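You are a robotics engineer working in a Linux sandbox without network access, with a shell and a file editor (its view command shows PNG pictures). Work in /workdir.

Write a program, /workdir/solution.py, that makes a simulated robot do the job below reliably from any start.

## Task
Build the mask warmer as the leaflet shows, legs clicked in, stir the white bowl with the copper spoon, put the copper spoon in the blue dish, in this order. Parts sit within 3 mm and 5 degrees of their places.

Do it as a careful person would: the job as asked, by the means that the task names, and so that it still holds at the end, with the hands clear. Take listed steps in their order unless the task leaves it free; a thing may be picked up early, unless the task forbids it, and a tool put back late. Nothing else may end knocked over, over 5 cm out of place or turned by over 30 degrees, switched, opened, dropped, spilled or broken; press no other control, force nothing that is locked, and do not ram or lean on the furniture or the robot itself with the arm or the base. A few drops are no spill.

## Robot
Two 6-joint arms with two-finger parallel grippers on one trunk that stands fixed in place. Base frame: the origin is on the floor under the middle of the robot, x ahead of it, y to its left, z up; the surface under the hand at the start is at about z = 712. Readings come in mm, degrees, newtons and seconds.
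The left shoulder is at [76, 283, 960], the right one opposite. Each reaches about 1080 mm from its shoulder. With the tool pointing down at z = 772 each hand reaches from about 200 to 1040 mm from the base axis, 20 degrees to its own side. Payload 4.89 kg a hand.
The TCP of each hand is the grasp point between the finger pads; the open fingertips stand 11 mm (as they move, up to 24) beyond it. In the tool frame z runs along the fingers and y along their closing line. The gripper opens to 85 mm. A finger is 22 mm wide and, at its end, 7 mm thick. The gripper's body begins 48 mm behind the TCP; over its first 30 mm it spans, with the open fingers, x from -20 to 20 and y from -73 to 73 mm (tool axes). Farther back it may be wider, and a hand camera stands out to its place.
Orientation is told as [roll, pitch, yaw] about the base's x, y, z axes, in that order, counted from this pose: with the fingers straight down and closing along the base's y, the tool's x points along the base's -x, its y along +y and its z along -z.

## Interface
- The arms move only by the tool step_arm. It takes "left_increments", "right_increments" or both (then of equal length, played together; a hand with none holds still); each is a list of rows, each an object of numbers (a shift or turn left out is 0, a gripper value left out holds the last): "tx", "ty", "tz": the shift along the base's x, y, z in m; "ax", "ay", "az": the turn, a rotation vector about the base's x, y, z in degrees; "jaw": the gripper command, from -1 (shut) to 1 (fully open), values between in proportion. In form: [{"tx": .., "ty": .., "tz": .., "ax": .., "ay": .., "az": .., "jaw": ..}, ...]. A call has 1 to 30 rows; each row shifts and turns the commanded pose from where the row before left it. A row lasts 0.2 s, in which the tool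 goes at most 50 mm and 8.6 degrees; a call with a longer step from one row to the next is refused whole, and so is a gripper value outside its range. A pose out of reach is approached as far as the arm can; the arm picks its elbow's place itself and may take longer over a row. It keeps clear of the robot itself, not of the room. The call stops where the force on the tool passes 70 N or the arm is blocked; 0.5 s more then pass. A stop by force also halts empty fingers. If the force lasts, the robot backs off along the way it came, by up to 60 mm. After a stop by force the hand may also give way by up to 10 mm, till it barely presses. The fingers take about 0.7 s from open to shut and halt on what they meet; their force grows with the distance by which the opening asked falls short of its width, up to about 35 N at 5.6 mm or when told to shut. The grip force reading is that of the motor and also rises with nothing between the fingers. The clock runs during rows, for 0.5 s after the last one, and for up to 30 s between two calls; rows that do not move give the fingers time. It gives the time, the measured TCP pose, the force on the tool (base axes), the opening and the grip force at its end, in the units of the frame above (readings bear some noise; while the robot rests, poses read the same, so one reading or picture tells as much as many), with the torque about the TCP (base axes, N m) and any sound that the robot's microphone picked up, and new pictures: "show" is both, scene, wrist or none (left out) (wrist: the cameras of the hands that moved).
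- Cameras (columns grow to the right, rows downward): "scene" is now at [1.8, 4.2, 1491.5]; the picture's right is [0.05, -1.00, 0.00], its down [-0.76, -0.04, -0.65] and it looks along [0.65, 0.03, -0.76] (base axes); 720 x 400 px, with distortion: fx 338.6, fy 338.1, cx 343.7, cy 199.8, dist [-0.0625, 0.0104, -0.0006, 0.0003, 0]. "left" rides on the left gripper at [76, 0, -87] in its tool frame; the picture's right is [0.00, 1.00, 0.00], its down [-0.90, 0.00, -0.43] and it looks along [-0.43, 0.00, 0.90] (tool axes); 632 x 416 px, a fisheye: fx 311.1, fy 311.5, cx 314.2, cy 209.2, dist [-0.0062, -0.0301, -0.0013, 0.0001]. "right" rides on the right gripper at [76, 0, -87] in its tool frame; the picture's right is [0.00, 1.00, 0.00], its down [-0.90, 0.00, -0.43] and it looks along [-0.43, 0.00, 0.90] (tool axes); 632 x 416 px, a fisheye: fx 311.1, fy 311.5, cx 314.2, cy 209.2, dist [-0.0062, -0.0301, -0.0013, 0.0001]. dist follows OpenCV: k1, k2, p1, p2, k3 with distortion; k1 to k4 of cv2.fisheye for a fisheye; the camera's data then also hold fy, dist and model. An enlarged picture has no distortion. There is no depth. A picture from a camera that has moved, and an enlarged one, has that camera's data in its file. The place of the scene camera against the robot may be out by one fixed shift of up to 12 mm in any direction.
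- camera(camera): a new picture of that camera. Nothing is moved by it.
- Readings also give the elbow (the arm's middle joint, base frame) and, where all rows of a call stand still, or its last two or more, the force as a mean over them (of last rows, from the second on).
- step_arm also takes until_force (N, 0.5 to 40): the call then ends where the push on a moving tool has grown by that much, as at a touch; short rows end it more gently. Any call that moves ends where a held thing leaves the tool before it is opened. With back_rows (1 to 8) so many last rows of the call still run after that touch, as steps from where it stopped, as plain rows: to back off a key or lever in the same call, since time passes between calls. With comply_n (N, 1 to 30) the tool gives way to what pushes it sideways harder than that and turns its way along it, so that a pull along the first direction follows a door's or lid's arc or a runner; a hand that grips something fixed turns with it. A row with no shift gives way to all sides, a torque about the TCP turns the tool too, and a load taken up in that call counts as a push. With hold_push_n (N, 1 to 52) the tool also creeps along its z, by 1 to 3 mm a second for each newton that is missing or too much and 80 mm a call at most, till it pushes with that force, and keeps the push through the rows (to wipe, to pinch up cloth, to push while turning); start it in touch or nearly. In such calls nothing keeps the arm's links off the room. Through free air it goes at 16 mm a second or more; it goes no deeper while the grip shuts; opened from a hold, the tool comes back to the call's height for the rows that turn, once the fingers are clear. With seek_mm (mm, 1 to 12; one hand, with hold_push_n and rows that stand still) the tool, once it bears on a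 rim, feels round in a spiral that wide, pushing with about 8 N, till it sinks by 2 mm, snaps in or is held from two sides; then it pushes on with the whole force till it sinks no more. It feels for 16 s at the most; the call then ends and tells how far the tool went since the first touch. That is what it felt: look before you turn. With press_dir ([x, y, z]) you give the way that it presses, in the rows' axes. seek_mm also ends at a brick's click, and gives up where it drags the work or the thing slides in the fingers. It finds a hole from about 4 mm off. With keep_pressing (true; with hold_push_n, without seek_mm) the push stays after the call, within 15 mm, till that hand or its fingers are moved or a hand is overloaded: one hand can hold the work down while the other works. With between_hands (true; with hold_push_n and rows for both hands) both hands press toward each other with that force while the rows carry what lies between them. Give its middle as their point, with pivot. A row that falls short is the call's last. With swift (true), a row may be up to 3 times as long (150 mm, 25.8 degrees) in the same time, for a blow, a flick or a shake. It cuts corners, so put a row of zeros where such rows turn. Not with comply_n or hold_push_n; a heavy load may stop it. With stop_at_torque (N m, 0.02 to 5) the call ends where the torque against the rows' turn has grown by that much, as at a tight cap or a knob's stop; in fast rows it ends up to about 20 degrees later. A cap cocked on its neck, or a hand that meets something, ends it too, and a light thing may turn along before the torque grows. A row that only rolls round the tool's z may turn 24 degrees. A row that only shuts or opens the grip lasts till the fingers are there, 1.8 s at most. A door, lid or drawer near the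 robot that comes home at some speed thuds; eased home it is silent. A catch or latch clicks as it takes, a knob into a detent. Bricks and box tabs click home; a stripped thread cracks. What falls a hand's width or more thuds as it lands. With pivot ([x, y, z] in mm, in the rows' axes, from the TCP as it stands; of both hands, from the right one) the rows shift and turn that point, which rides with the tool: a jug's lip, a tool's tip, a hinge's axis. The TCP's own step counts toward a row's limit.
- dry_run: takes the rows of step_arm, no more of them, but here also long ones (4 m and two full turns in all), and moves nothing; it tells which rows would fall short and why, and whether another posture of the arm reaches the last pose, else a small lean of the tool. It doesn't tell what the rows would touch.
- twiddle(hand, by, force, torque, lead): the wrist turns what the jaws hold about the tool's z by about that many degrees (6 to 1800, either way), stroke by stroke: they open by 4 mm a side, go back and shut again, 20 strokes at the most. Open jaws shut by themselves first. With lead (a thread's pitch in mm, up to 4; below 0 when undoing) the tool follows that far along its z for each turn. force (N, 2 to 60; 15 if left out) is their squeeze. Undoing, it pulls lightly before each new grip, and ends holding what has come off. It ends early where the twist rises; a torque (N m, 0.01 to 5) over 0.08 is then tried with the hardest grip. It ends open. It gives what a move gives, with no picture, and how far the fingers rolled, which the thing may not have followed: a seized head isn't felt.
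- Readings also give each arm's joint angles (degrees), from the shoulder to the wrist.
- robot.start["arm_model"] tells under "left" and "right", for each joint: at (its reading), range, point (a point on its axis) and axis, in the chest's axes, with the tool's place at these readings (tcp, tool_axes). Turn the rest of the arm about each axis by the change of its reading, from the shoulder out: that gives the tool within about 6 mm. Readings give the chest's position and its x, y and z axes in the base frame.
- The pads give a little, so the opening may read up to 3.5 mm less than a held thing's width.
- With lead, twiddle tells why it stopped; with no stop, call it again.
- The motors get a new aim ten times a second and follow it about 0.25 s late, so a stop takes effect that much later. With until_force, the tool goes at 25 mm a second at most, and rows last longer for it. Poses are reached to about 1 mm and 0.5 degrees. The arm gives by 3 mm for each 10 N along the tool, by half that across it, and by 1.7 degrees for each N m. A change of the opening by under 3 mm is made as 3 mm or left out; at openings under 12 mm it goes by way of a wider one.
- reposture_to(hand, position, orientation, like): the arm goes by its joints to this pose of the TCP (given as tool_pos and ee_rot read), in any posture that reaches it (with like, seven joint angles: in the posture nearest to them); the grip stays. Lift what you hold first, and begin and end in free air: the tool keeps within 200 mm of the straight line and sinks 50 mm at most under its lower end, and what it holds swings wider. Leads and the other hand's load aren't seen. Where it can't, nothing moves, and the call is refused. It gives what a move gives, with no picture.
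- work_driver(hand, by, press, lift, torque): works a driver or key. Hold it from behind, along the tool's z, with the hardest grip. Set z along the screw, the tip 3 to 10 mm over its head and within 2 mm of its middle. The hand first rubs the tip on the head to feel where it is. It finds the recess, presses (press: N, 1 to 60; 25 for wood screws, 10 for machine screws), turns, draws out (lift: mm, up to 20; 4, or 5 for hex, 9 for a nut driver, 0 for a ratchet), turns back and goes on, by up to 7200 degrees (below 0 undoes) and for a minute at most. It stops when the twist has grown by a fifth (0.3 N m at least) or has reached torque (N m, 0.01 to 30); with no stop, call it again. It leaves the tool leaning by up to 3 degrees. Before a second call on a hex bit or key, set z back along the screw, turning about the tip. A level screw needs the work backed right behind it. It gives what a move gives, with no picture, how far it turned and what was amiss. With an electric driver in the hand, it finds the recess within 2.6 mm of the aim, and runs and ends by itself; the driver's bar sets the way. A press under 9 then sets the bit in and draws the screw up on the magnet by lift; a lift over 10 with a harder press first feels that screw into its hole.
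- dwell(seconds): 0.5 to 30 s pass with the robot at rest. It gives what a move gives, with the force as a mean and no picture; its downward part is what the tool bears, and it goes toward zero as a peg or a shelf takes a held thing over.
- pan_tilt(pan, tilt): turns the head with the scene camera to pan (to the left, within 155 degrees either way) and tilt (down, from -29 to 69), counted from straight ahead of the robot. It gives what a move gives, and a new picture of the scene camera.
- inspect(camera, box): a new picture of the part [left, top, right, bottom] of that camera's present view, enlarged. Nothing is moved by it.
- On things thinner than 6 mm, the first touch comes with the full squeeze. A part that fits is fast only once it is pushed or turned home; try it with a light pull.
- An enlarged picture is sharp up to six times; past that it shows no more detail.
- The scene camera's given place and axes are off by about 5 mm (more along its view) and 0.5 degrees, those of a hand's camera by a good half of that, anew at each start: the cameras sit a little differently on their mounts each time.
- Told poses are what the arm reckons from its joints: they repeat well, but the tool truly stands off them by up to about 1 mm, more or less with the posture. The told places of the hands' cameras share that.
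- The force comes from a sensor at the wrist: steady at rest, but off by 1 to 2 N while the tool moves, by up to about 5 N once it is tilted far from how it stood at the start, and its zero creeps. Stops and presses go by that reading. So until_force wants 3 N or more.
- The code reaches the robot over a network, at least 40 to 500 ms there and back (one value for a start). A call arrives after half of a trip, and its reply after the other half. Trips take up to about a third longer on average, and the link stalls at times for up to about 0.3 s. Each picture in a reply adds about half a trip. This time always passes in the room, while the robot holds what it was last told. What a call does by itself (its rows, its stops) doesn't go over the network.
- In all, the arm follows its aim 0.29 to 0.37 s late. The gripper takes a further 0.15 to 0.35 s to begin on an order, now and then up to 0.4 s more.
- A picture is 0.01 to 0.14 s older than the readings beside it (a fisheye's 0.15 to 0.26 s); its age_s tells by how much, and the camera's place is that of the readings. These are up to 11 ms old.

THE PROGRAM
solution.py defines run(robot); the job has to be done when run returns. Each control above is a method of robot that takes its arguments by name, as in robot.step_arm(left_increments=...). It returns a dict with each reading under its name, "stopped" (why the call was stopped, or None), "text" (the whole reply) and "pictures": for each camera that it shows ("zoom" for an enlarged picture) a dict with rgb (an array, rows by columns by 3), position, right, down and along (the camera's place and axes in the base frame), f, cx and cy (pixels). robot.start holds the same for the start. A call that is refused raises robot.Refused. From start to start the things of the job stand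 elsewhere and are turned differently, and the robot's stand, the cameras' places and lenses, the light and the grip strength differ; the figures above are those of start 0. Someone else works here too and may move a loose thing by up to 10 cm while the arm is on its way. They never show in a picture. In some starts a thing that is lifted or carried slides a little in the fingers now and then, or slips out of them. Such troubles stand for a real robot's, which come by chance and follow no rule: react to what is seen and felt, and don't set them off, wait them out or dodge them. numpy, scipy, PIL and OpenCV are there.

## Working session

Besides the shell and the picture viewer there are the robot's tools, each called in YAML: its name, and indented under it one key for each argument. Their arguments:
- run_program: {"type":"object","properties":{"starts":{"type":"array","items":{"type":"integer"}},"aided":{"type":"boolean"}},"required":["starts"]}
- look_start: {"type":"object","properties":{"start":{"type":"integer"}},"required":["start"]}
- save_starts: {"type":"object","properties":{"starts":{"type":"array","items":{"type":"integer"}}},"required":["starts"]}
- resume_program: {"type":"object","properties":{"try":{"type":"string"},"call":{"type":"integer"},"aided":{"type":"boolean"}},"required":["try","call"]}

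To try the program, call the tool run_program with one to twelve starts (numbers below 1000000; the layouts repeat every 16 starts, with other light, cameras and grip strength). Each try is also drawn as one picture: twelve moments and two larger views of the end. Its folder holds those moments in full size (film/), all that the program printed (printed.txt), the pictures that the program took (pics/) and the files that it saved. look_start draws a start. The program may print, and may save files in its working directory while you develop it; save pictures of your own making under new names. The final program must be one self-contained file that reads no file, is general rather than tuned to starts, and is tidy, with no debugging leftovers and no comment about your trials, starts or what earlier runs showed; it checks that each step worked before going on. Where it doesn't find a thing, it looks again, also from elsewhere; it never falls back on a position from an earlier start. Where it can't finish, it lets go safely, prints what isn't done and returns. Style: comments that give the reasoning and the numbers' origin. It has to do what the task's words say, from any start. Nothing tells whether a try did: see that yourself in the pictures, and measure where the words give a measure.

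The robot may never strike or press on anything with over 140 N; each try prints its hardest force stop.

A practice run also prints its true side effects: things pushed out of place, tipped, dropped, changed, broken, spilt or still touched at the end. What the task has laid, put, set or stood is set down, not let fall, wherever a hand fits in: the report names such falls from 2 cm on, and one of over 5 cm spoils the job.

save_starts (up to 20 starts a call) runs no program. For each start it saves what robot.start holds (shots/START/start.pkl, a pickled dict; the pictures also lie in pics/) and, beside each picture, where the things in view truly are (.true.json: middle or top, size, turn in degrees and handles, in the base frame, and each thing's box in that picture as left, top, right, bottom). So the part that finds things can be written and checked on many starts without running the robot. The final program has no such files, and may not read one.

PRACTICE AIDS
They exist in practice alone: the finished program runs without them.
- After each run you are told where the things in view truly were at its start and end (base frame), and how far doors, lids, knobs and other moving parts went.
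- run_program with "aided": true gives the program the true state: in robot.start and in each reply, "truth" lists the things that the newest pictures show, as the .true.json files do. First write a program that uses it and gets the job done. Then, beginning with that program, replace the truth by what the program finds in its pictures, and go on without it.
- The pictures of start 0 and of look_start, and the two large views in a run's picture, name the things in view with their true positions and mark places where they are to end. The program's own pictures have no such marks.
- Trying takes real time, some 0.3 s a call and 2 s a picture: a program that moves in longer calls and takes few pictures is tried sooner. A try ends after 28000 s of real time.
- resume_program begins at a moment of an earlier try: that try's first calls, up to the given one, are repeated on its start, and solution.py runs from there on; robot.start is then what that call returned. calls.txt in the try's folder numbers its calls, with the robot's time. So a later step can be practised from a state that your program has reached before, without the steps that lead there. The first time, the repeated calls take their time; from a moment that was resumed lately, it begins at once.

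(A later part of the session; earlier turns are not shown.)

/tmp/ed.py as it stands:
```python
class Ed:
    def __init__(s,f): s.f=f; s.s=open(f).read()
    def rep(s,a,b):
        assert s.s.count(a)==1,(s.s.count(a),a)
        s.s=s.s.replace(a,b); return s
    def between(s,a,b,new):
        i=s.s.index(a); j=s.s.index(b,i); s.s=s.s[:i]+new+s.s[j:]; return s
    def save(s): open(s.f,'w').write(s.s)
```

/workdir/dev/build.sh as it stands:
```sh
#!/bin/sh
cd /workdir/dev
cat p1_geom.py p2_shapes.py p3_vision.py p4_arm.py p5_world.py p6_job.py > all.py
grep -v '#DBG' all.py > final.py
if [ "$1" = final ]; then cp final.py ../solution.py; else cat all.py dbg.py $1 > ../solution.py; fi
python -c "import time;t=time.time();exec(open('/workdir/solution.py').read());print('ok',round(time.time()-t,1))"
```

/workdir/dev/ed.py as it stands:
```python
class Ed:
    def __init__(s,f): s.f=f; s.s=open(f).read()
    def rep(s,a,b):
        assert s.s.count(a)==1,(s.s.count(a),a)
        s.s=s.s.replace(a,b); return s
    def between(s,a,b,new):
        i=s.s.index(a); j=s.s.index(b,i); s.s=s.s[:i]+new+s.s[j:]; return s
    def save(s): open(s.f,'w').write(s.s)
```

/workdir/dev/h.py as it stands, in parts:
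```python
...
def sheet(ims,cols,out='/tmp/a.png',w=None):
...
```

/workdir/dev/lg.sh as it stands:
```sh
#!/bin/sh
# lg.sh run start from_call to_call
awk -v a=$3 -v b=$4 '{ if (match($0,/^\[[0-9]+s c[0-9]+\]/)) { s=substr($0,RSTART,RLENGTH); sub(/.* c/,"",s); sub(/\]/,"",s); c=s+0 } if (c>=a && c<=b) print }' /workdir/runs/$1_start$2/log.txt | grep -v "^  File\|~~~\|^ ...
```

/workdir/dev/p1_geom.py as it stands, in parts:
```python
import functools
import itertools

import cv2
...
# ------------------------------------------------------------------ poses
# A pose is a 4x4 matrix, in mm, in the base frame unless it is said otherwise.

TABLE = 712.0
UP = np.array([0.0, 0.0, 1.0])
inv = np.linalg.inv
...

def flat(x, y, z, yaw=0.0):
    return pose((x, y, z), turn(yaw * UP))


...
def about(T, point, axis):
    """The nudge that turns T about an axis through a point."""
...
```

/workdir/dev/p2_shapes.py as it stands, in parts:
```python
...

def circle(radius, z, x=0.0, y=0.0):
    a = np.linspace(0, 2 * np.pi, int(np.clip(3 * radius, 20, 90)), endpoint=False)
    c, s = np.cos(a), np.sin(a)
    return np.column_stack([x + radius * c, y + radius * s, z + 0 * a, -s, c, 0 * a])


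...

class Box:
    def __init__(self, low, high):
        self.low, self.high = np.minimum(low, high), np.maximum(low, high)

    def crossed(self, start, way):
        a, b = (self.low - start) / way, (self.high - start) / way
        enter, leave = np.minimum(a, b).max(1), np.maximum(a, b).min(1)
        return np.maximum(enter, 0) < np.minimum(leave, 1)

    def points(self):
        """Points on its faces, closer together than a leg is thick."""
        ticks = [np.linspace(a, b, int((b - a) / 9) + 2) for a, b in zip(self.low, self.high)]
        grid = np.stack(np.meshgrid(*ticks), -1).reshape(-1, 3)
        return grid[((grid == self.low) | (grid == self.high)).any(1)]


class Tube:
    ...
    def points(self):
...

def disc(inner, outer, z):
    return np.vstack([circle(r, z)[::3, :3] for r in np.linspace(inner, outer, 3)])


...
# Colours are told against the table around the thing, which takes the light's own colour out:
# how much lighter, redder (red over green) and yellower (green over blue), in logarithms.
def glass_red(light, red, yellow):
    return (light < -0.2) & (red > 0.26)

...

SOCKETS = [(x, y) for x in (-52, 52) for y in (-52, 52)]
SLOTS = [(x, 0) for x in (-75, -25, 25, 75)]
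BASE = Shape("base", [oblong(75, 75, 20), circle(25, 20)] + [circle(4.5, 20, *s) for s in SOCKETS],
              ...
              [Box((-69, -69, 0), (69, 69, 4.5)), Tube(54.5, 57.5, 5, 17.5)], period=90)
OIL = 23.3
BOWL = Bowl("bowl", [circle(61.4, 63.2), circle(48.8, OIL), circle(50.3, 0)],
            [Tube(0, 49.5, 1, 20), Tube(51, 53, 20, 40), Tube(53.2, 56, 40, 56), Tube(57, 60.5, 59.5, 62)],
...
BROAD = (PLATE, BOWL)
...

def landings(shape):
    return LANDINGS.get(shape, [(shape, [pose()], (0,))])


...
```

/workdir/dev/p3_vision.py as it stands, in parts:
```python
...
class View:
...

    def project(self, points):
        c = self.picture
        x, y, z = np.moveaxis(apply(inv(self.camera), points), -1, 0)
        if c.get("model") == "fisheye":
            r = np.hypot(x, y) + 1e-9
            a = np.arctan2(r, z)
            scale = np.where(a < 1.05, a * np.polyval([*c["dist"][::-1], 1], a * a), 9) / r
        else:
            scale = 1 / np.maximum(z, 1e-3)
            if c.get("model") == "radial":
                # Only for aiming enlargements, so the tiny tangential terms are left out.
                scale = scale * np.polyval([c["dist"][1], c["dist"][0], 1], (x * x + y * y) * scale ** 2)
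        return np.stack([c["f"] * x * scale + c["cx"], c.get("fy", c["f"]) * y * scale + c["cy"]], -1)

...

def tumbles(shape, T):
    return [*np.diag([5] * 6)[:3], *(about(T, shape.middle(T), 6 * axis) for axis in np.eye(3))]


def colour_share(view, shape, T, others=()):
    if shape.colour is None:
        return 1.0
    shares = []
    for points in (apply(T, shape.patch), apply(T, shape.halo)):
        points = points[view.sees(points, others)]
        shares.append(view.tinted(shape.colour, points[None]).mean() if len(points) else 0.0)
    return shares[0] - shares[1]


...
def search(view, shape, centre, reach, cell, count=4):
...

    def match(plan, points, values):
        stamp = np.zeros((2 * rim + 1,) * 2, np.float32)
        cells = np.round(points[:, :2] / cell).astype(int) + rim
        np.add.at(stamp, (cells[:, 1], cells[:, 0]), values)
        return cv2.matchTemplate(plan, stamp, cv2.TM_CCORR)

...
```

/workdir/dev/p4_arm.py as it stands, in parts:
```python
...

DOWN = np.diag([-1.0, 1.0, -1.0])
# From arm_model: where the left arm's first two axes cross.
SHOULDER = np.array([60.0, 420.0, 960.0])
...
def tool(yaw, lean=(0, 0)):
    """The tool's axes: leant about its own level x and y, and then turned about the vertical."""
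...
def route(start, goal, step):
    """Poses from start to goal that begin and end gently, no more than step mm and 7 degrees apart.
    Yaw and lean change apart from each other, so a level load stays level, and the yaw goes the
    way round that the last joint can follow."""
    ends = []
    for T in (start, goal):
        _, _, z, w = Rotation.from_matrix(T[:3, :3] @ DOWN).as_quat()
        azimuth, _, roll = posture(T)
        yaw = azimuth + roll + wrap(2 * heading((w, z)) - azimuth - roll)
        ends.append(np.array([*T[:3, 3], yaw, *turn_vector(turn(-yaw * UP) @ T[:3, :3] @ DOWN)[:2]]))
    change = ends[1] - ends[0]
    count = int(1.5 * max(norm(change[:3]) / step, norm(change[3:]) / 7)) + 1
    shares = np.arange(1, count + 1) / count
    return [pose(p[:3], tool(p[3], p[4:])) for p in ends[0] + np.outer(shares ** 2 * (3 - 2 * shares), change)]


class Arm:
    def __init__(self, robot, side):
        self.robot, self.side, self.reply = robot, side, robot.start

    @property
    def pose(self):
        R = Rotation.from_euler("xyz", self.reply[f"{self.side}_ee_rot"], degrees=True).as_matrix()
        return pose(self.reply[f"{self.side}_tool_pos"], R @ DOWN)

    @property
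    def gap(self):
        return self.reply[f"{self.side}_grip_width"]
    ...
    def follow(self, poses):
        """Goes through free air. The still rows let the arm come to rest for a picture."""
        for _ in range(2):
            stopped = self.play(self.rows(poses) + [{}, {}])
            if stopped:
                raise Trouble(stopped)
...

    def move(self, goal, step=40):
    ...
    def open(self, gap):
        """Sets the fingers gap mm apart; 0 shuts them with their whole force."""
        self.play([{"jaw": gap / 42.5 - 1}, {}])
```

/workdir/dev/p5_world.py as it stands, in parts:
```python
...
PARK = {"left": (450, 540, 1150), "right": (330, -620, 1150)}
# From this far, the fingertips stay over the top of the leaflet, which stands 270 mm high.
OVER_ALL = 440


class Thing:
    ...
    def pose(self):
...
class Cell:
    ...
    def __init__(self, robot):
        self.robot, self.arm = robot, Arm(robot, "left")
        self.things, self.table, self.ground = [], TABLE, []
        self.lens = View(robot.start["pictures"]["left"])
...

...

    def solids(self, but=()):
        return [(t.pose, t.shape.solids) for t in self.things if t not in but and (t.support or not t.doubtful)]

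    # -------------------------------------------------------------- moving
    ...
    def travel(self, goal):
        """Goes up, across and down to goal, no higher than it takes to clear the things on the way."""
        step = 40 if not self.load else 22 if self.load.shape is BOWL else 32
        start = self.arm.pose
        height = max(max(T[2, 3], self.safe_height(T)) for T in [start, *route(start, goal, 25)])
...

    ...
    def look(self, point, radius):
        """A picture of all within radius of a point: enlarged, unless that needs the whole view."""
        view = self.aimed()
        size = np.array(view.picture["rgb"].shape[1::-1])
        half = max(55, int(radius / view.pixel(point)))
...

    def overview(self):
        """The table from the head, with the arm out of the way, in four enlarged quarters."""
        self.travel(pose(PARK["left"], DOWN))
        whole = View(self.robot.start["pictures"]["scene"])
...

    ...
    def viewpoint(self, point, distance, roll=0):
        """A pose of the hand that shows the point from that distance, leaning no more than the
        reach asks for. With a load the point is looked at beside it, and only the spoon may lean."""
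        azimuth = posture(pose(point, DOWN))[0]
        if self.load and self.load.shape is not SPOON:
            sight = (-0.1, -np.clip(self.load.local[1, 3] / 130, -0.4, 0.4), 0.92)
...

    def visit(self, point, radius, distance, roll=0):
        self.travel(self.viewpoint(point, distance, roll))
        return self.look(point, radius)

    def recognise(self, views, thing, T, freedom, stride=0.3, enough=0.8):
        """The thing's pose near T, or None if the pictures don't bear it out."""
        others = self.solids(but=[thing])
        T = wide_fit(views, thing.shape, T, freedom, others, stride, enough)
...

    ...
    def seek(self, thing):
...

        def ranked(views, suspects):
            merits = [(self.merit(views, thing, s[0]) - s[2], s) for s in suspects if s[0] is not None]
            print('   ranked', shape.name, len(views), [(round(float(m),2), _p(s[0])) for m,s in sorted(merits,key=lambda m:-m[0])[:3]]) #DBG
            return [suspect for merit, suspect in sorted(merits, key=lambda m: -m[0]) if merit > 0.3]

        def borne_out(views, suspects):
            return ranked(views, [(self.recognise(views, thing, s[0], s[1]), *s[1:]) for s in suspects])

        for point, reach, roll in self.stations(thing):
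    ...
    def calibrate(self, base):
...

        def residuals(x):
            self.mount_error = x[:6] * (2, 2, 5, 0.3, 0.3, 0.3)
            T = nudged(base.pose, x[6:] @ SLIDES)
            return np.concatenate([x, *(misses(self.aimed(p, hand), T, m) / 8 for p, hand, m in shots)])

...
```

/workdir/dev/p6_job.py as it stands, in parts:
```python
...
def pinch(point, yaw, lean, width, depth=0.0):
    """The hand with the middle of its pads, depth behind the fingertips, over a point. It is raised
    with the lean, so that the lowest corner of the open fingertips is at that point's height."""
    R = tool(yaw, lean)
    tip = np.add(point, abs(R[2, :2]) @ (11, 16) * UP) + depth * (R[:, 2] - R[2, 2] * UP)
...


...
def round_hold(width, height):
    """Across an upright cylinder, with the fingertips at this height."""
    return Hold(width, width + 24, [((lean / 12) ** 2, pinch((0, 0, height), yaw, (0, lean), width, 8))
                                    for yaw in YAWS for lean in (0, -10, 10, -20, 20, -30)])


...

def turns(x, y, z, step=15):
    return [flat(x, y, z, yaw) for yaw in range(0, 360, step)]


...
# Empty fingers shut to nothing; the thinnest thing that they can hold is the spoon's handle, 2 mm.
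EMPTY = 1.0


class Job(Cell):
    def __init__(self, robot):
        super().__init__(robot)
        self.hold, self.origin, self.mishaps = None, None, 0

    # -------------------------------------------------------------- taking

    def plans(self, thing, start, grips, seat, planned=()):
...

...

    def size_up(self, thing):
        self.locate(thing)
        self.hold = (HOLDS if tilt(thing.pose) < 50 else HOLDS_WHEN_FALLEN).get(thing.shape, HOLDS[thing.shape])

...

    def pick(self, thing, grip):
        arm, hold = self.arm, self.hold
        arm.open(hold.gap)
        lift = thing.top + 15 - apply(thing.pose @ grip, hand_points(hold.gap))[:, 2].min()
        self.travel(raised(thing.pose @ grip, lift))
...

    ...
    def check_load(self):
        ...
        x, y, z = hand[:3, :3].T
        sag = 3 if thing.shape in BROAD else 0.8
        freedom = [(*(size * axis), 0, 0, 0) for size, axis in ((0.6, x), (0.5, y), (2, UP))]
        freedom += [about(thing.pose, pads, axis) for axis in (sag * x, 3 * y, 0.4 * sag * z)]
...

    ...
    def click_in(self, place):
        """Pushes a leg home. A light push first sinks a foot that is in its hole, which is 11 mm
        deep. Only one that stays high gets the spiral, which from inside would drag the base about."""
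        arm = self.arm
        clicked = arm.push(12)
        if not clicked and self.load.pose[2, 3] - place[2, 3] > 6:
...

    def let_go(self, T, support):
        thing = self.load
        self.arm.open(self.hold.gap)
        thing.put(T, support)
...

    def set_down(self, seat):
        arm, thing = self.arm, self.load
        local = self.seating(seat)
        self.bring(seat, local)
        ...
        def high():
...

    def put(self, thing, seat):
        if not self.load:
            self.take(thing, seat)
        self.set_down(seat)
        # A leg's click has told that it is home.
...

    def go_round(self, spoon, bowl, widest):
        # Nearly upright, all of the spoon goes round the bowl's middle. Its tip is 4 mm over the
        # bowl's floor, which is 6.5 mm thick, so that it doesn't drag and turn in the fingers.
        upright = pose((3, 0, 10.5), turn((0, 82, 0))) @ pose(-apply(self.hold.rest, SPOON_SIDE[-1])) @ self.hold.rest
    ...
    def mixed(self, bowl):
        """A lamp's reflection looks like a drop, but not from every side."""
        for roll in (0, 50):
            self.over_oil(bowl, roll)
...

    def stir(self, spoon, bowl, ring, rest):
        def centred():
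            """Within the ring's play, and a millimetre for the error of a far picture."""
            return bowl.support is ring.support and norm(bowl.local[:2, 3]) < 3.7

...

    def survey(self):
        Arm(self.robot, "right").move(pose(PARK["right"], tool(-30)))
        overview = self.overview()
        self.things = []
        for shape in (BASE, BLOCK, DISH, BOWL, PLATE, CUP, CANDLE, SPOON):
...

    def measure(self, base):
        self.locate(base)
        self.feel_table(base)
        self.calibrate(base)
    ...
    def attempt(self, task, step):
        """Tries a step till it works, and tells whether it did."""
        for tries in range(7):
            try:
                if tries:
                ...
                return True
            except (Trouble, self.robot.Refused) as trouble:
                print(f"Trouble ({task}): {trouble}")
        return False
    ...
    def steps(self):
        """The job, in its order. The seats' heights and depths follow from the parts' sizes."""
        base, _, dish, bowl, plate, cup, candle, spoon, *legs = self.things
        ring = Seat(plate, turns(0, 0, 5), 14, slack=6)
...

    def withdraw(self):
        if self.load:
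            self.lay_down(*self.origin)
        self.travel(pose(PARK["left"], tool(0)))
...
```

```bash
cd /workdir/dev; ./lg.sh 053 79 137 160 200 | head -40; python - <<'E'
from h import *
sheet([cv2.imread(f'../runs/053_start79/ov{n:03d}.jpg') for n in (37,38,40)],3,w=520)
E
```

```text
[326s c137] #39 spot base ok (696.5,-6.2,711.6 y44.7 t0.0) d=[-0.3 -0.7 0. ] r=[0. 0. 0.4] ag=0.92/272 col=1.00
[333s c141] #40 spot leg block ok (792.6,226.1,711.6 y51.9 t0.0) d=[-0.4 -0. 0. ] r=[0. 0. 0.4] ag=0.98/154 col=1.00
[333s c142] #41 confirm leg ok (808.1,246.8,720.6 y51.9 t0.0) d=[-0.3 0.2 0. ] r=[0. 0. 0.] ag=0.96/132 col=0.97
[333s c142] pick ('leg', '(808.1,246.8,720.6 y51.9 t0.0)', ([ -3., 660., -5.]), [[0.0, 0.0, -1.0], [0.0, 0.0, 66.4]], 'camx', np.float64(-0.5))
[341s c145] #42 confirm leg ok (808.4,247.3,720.6 y52.0 t0.0) d=[0.3 0.6 0. ] r=[0. 0. 0.] ag=0.92/132 col=0.58
[347s c147] creep (False, ([ 0.2, -0.1, 0.8]), [-0.6, -0.6, 0.0], '')
[347s c148] #43 confirm leg ok (808.6,247.2,720.6 y52.0 t0.0) d=[ 0.2 -0.2 0. ] r=[0. 0. 0.] ag=0.76/131 col=1.00
[350s c149] [808.6, 247.3, 787.8] w 13.7 g 34.8 F [0.1, -0.3, -0.3] []
[353s c151] #44 check_load leg ok (808.5,247.3,750.2 y51.9 t0.1) d=[ 0.3 -0. -0. ] r=[ 0.1 0. -0. ] ag=0.92/73 col=0.80
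 in hand leg [ 0.3 -0. -0. ] [-0.1 0. 0. ] w 13.7 slide 0.3
[353s c151] bring [-18. 619. 3.]
[358s c153] #45 confirm base ok (696.0,-5.4,711.6 y44.7 t0.0) d=[-0.5 0.8 0. ] r=[ 0. 0. -0.] ag=0.88/221 col=0.79
[358s c154] #46 check_load leg ok (697.1,67.1,777.0 y44.6 t0.3) d=[0.1 0.3 0.2] r=[0.1 0.1 0. ] ag=0.93/73 col=0.75
 in hand leg [0.1 0.3 0.2] [-0.1 0.1 -0. ] w 13.7 slide 0.3
[363s c156] line_up [-0.2 -0.5 16.4]
[365s c157] creep (True, ([ 0.8, 0.2, 12.7]), [-0.2, -0.7, -1.7], '(697.0,67.8,730.8 y44.6 t0.3)')
[367s c158] [697.1, 68.6, 787.7] w 13.7 g 35.0 F [0.7, 3.2, 8.1] ['heard: snap']
```

View /tmp/a.png

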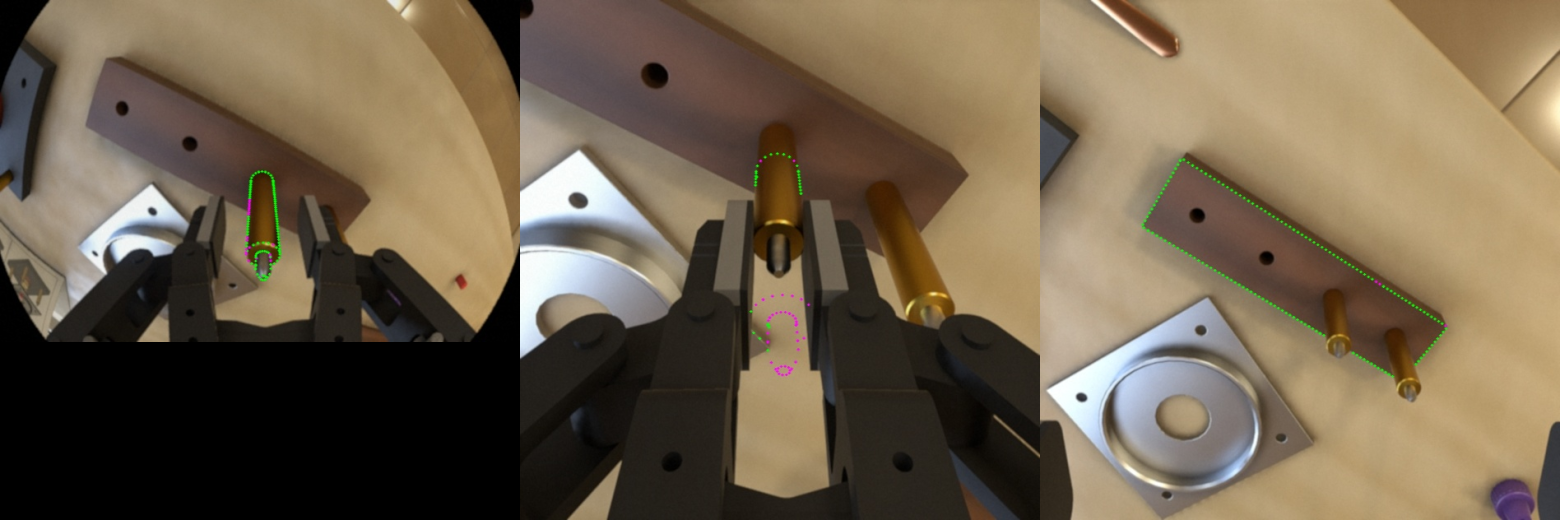

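```bash
cd /workdir/dev; cp -r /workdir/dev /workdir/dev_bak_ctx9 2>/dev/null; python - <<'E'
from ed import Ed
e=Ed('p1_geom.py')
e.rep('''import functools
import itertools
''','''"""Builds the mask warmer, stirs its bowl and lays the spoon in its dish, all with the left hand.

The leaflet's order is: the cup into the base, the candle into the cup, the four legs into the base,
the plate onto the legs, the bowl into the plate's ring.

The head's camera tells roughly where things are. The hand's camera then measures each from close by,
by fitting its outline to the picture's edges: just before it is taken, while it is in the fingers, and
once it has been set down. The last millimetres down are always gone by feel. A step that goes wrong
raises Trouble and is begun again from what the cameras then show.

Lengths are in mm, angles in degrees and forces in N.
"""
import functools
import itertools
''')
e.rep('''# A pose is a 4x4 matrix, in mm, in the base frame unless it is said otherwise.

TABLE = 712.0
''','''# A pose is a 4x4 matrix, in the base frame unless it is said otherwise.

# The table's height as it is told; the fingertips measure it before anything is taken.
TABLE = 712.0
''')
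e.rep('''def flat(x, y, z, yaw=0.0):
''','''def flat(x, y, z, yaw=0.0):
    """A level pose."""
''')
e.save()

e=Ed('p2_shapes.py')
e.rep('''def circle(radius, z, x=0.0, y=0.0):
''','''def circle(radius, z, x=0.0, y=0.0):
    """Points on a level circle, each with its direction."""
''')
e.rep('''class Box:
    def __init__(self, low, high):
        self.low, self.high = np.minimum(low, high), np.maximum(low, high)

    def crossed(self, start, way):
''','''class Box:
    """A solid between two corners."""

    def __init__(self, low, high):
        self.low, self.high = np.minimum(low, high), np.maximum(low, high)

    def crossed(self, start, way):
        """Which of the lines from start to start + way pass through it."""
''')
e.rep('''    def crossed(self, start, way):
        ends = np.clip(''','''    def crossed(self, start, way):
        """Which of the lines from start to start + way pass through its wall."""
        ends = np.clip(''')
e.rep('''    def points(self):
        return np.vstack([circle(self.outer''','''    def points(self):
        """Points on its two rims."""
        return np.vstack([circle(self.outer''')
e.rep('''def disc(inner, outer, z):
''','''def disc(inner, outer, z):
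    """Points on a level ring between two radii."""
''')
e.rep('''# how much lighter, redder (red over green) and yellower (green over blue), in logarithms.
''','''# how much lighter, redder (red over green) and yellower (green over blue), in logarithms.
# The limits are wide, since colour only has to tell apart things whose outlines are alike.
''')
e.rep('''SOCKETS = [(x, y) for x in (-52, 52) for y in (-52, 52)]
''','''# The legs' holes in the base and the plate, and those in the block. Solids are a little smaller
# than the parts, so that they don't hide the parts' own edges.
SOCKETS = [(x, y) for x in (-52, 52) for y in (-52, 52)]
''')
e.rep('''OIL = 23.3
''','''# The oil's surface, over the bowl's underside.
OIL = 23.3
''')
e.rep('''def landings(shape):
''','''def landings(shape):
    """What the robot doesn't lift can only stand on the table."""
''')
e.save()

e=Ed('p3_vision.py')
e.rep('''    def project(self, points):
        c = self.picture
''','''    def project(self, points):
        """The pixels of points. What lies over 60 degrees off a fisheye's axis is put out of the picture."""
        c = self.picture
''')
e.rep('''def tumbles(shape, T):
''','''def tumbles(shape, T):
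    """The freedom of a thing that may lie any way near T."""
''')
e.rep('''def colour_share(view, shape, T, others=()):
''','''def colour_share(view, shape, T, others=()):
    """How much more of the shape's own face has its colour than of the ground beside it."""
''')
e.rep('''    def match(plan, points, values):
''','''    def match(plan, points, values):
        """For each place, the sum of the plan's cells under these points, times their values."""
''')
e.save()

e=Ed('p4_arm.py')
e.rep('''DOWN = np.diag([-1.0, 1.0, -1.0])
''','''# The tool's axes at an orientation of [0, 0, 0].
DOWN = np.diag([-1.0, 1.0, -1.0])
''')
e.rep('''    change = ends[1] - ends[0]
    count =''','''    change = ends[1] - ends[0]
    # Half way, the eased motion is 1.5 times as fast as its mean.
    count =''')
e.rep('''class Arm:
    def __init__''','''class Arm:
    """One arm, with its latest readings."""

    def __init__''')
e.rep('''        """Goes through free air. The still rows let the arm come to rest for a picture."""
''','''        """Goes through free air, to within three times the arm's usual error. The still rows let it
        come to rest for a picture."""
''')
e.rep('''        """Sets the fingers gap mm apart; 0 shuts them with their whole force."""
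''','''        """Sets the fingers gap mm apart, of 85 at the most; 0 shuts them with their whole force."""
''')
e.save()

e=Ed('p5_world.py')
e.rep('''# From this far, the fingertips stay over the top of the leaflet, which stands 270 mm high.
OVER_ALL = 440
''','''# With the camera this far off, the fingertips stay over the leaflet, which stands 270 mm high.
OVER_ALL = 440
''')
e.rep('''        self.robot, self.arm = robot, Arm(robot, "left")
''','''        self.robot, self.arm, self.idle_arm = robot, Arm(robot, "left"), Arm(robot, "right")
        # ground: points over which things have been seen to stand, and where there must be table.
''')
e.rep('''    def solids(self, but=()):
''','''    def solids(self, but=()):
        """Poses and solids of the things whose places are known."""
''')
e.rep('''        """Goes up, across and down to goal, no higher than it takes to clear the things on the way."""
''','''        """Goes up, across and down to goal, no higher than it takes to clear the things on the way.
        Of the 50 mm that a row allows, a load gets less, and the oil least, so that it doesn't slop."""
''')
e.rep('''        """A picture of all within radius of a point: enlarged, unless that needs the whole view."""
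''','''        """A picture of all within radius of a point: enlarged, unless that needs the whole view.
        A box of 110 pixels is the sixth of the view past which there is no more detail."""
''')
e.rep('''        """The table from the head, with the arm out of the way, in four enlarged quarters."""
''','''        """As much of the table as the arm can reach, seen from the head in four enlarged quarters."""
''')
e.rep('''        reach asks for. With a load the point is looked at beside it, and only the spoon may lean."""
''','''        reach asks for. With a load the point is looked at beside it, and only the spoon may lean.
        sight is the line from the camera to the point, in the tool's axes."""
''')
e.rep('''    def visit(self, point, radius, distance, roll=0):
''','''    def visit(self, point, radius, distance, roll=0):
        """Goes to look at a point."""
''')
e.rep('''        """The thing's pose near T, or None if the pictures don't bear it out."""
''','''        """The thing's pose near T, or None if the pictures don't bear it out. Under 25 edge points,
        some 6 cm of outline, could agree by chance."""
''')
e.rep('''        def ranked(views, suspects):
''','''        def ranked(views, suspects):
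            """The suspects that the pictures support, the best first."""
''')
e.rep('''        def borne_out(views, suspects):
''','''        def borne_out(views, suspects):
            """The same, once they have been fitted to these pictures."""
''')
e.rep('''        def residuals(x):
''','''        def residuals(x):
            """x counts in likely errors of the mount and the base. The edges err alike, so count an eighth."""
''')
e.save()

e=Ed('p6_job.py')
e.rep('''    with the lean, so that the lowest corner of the open fingertips is at that point's height."""
''','''    with the lean, so that the lowest corner of the open fingertips, which is about 11 and 16 mm from
    their middle, is at that point's height."""
''')
e.rep('''    """Across an upright cylinder, with the fingertips at this height."""
''','''    """Across an upright cylinder, with the fingertips at this height and 12 mm to spare on each side."""
''')
e.rep('''def turns(x, y, z, step=15):
''','''def turns(x, y, z, step=15):
    """Level poses at one place, all the way round."""
''')
e.rep('''EMPTY = 1.0
''','''EMPTY = 1.0
# Enough for a slip, a search and a move aside to befall one step.
TRIES = 7
''')
e.rep('''class Job(Cell):
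    def __init__(self, robot):
        super().__init__(robot)
''','''class Job(Cell):
    """The steps of the job, and the taking, putting and stirring that they are made of."""

    def __init__(self, robot):
        super().__init__(robot)
        # Of the thing in hand: its Hold, the pose and support it came from, and the troubles since.
''')
e.rep('''    def size_up(self, thing):
''','''    def size_up(self, thing):
        """Finds a thing and chooses the hold for the way it lies."""
''')
e.rep('''    def pick(self, thing, grip):
''','''    def pick(self, thing, grip):
        """Takes a thing. It may be moved at any time, so it is measured again from just above, and once
        more before the fingers shut. The forces that end the way down lie over the sensor's 2 N of error."""
''')
e.rep('''        sag = 3 if thing.shape in BROAD else 0.8
''','''        # It mostly slides downward, or swings about the line between the pads.
        sag = 3 if thing.shape in BROAD else 0.8
''')
e.rep('''        deep. Only one that stays high gets the spiral, which from inside would drag the base about."""
''','''        deep. Only one that stays high gets the spiral, which from inside would drag the base about.
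        A push fit takes 30 N at the most; the last push allows for the friction of a leg that leans."""
''')
e.rep('''    def let_go(self, T, support):
''','''    def let_go(self, T, support):
        """Opens the fingers, notes that the load is now at T, and draws the fingers up from it."""
''')
e.rep('''    def set_down(self, seat):
''','''    def set_down(self, seat):
        """Lowers the load into its seat till it touches, and lets go only once it is all the way in."""
''')
e.rep('''    def put(self, thing, seat):
        if not self.load:
''','''    def put(self, thing, seat):
        """Brings a thing to its seat from wherever it is, which may be the hand."""
        if not self.load:
''')
e.rep('''    def go_round(self, spoon, bowl, widest):
''','''    def go_round(self, spoon, bowl, widest):
        """Dips the spoon, stirs in circles of up to this radius, and lifts it out."""
''')
e.rep('''        """A lamp's reflection looks like a drop, but not from every side."""
''','''        """Unstirred, drops cover a quarter of the oil; under a tenth of that is taken for none.
        A lamp's reflection looks like a drop, but not from every side."""
''')
e.rep('''    def stir(self, spoon, bowl, ring, rest):
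        def centred():
''','''    def stir(self, spoon, bowl, ring, rest):
        """Stirs till the oil looks even. The spoon is taken so that it can also be laid on its rest."""
        def centred():
''')
e.rep('''    def survey(self):
        Arm(self.robot, "right").move(pose(PARK["right"], tool(-30)))
''','''    def survey(self):
        """Takes both arms out of the head's view, and notes roughly where the parts are."""
        self.idle_arm.move(pose(PARK["right"], tool(-30)))
''')
e.rep('''    def measure(self, base):
''','''    def measure(self, base):
        """The base is large, flat and sharp-edged, so it serves to measure the table and the camera."""
''')
e.rep('''        """Tries a step till it works, and tells whether it did."""
        for tries in range(7):
''','''        """Tries a step till it works, and tells whether it did. A refused call or a picture that upsets
        the arithmetic is met like any other trouble, so that the hand is never just left where it is."""
        for tries in range(TRIES):
''')
e.rep('''            except (Trouble, self.robot.Refused) as trouble:
''','''            except Exception as trouble:
                if not isinstance(trouble, Trouble): print('TROUBLE CRASH', traceback.format_exc()[-900:]) #DBG
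''')
e.rep('''        """The job, in its order. The seats' heights and depths follow from the parts' sizes."""
''','''        """The job, in its order. The seats follow from the parts' sizes: the base's recess ends 7 mm over
        its underside, and the legs' shoulders at 86; the floors of the cup, the plate and the dish are
        4, 5 and 3.5 mm thick."""
''')
e.rep('''    def withdraw(self):
''','''    def withdraw(self):
        """Sets down what is still in the hand where it came from, and takes the hand away."""
''')
e.save()
E
./build.sh final; python - <<'E'
import ast,re,collections
src=open('/workdir/solution.py').read(); t=ast.parse(src)
print(len(src.split('\n')),[i+1 for i,l in enumerate(src.split('\n')) if len(l)>120 or l!=l.rstrip()])
names=collections.Counter(re.findall(r'[A-Za-z_]\w*',src))
for n in ast.walk(t):
    if isinstance(n,(ast.FunctionDef,ast.ClassDef)) and names[n.name]<2: print('unused',n.name)
    if isinstance(n,ast.Name) and isinstance(n.ctx,ast.Store) and names[n.id]<2: print('unused var',n.id)
    if isinstance(n,ast.Attribute) and isinstance(n.ctx,ast.Store) and len(re.findall(r'\.'+n.attr+r'\b',src))<2: print('unused attr',n.attr)
    if isinstance(n,ast.FunctionDef):
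        used={x.id for x in ast.walk(n) if isinstance(x,ast.Name) and isinstance(x.ctx,ast.Load)}
        for a in n.args.args:
            if a.arg not in used: print('unused arg',n.name,a.arg)
        for x in ast.walk(n):
            if isinstance(x,ast.Name) and isinstance(x.ctx,ast.Store) and x.id not in used and x.id!='_': print('unused local',n.name,x.id)
print(re.findall(r'.*print\(.*',src))
print([m.start() for m in re.finditer(r'\n\n\n\n',src)])
E
./build.sh
```

```text
ok 0.6
1552 []
unused arg glass_red yellow
unused arg golden light
unused arg golden red
unused arg walnut yellow
unused arg copper light
unused arg copper yellow
unused arg outline self
['                print(f"Trouble ({task}): {trouble}")', '        print("Not done: the whole job.")', '    print("Not done: " + "; ".join(task for task, _ in steps) + "." if steps else "The job is done.")']
[27723]
ok 0.4
```

```bash
cd /workdir/dev; python - <<'E'
s=open('p3_vision.py').read(); open('p3_vision.py','w').write(s.rstrip('\n')+'\n')
for f in ('p1_geom','p2_shapes','p3_vision','p4_arm','p5_world','p6_job'):
    s=open(f+'.py').read().strip('\n')+'\n'
    open(f+'.py','w').write(s if f=='p1_geom' else '\n\n'+s)
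E
./build.sh final; python -c "
import re;s=open('/workdir/solution.py').read();print([s[m.start()-40:m.end()+60] for m in re.finditer(r'\n\n\n\n',s)], [s[m.start()-20:m.end()+90] for m in re.finditer(r'[^\n]\n\n# ---',s)])"; ./build.sh
```

```text
ok 0.4
[] []
ok 0.3
```

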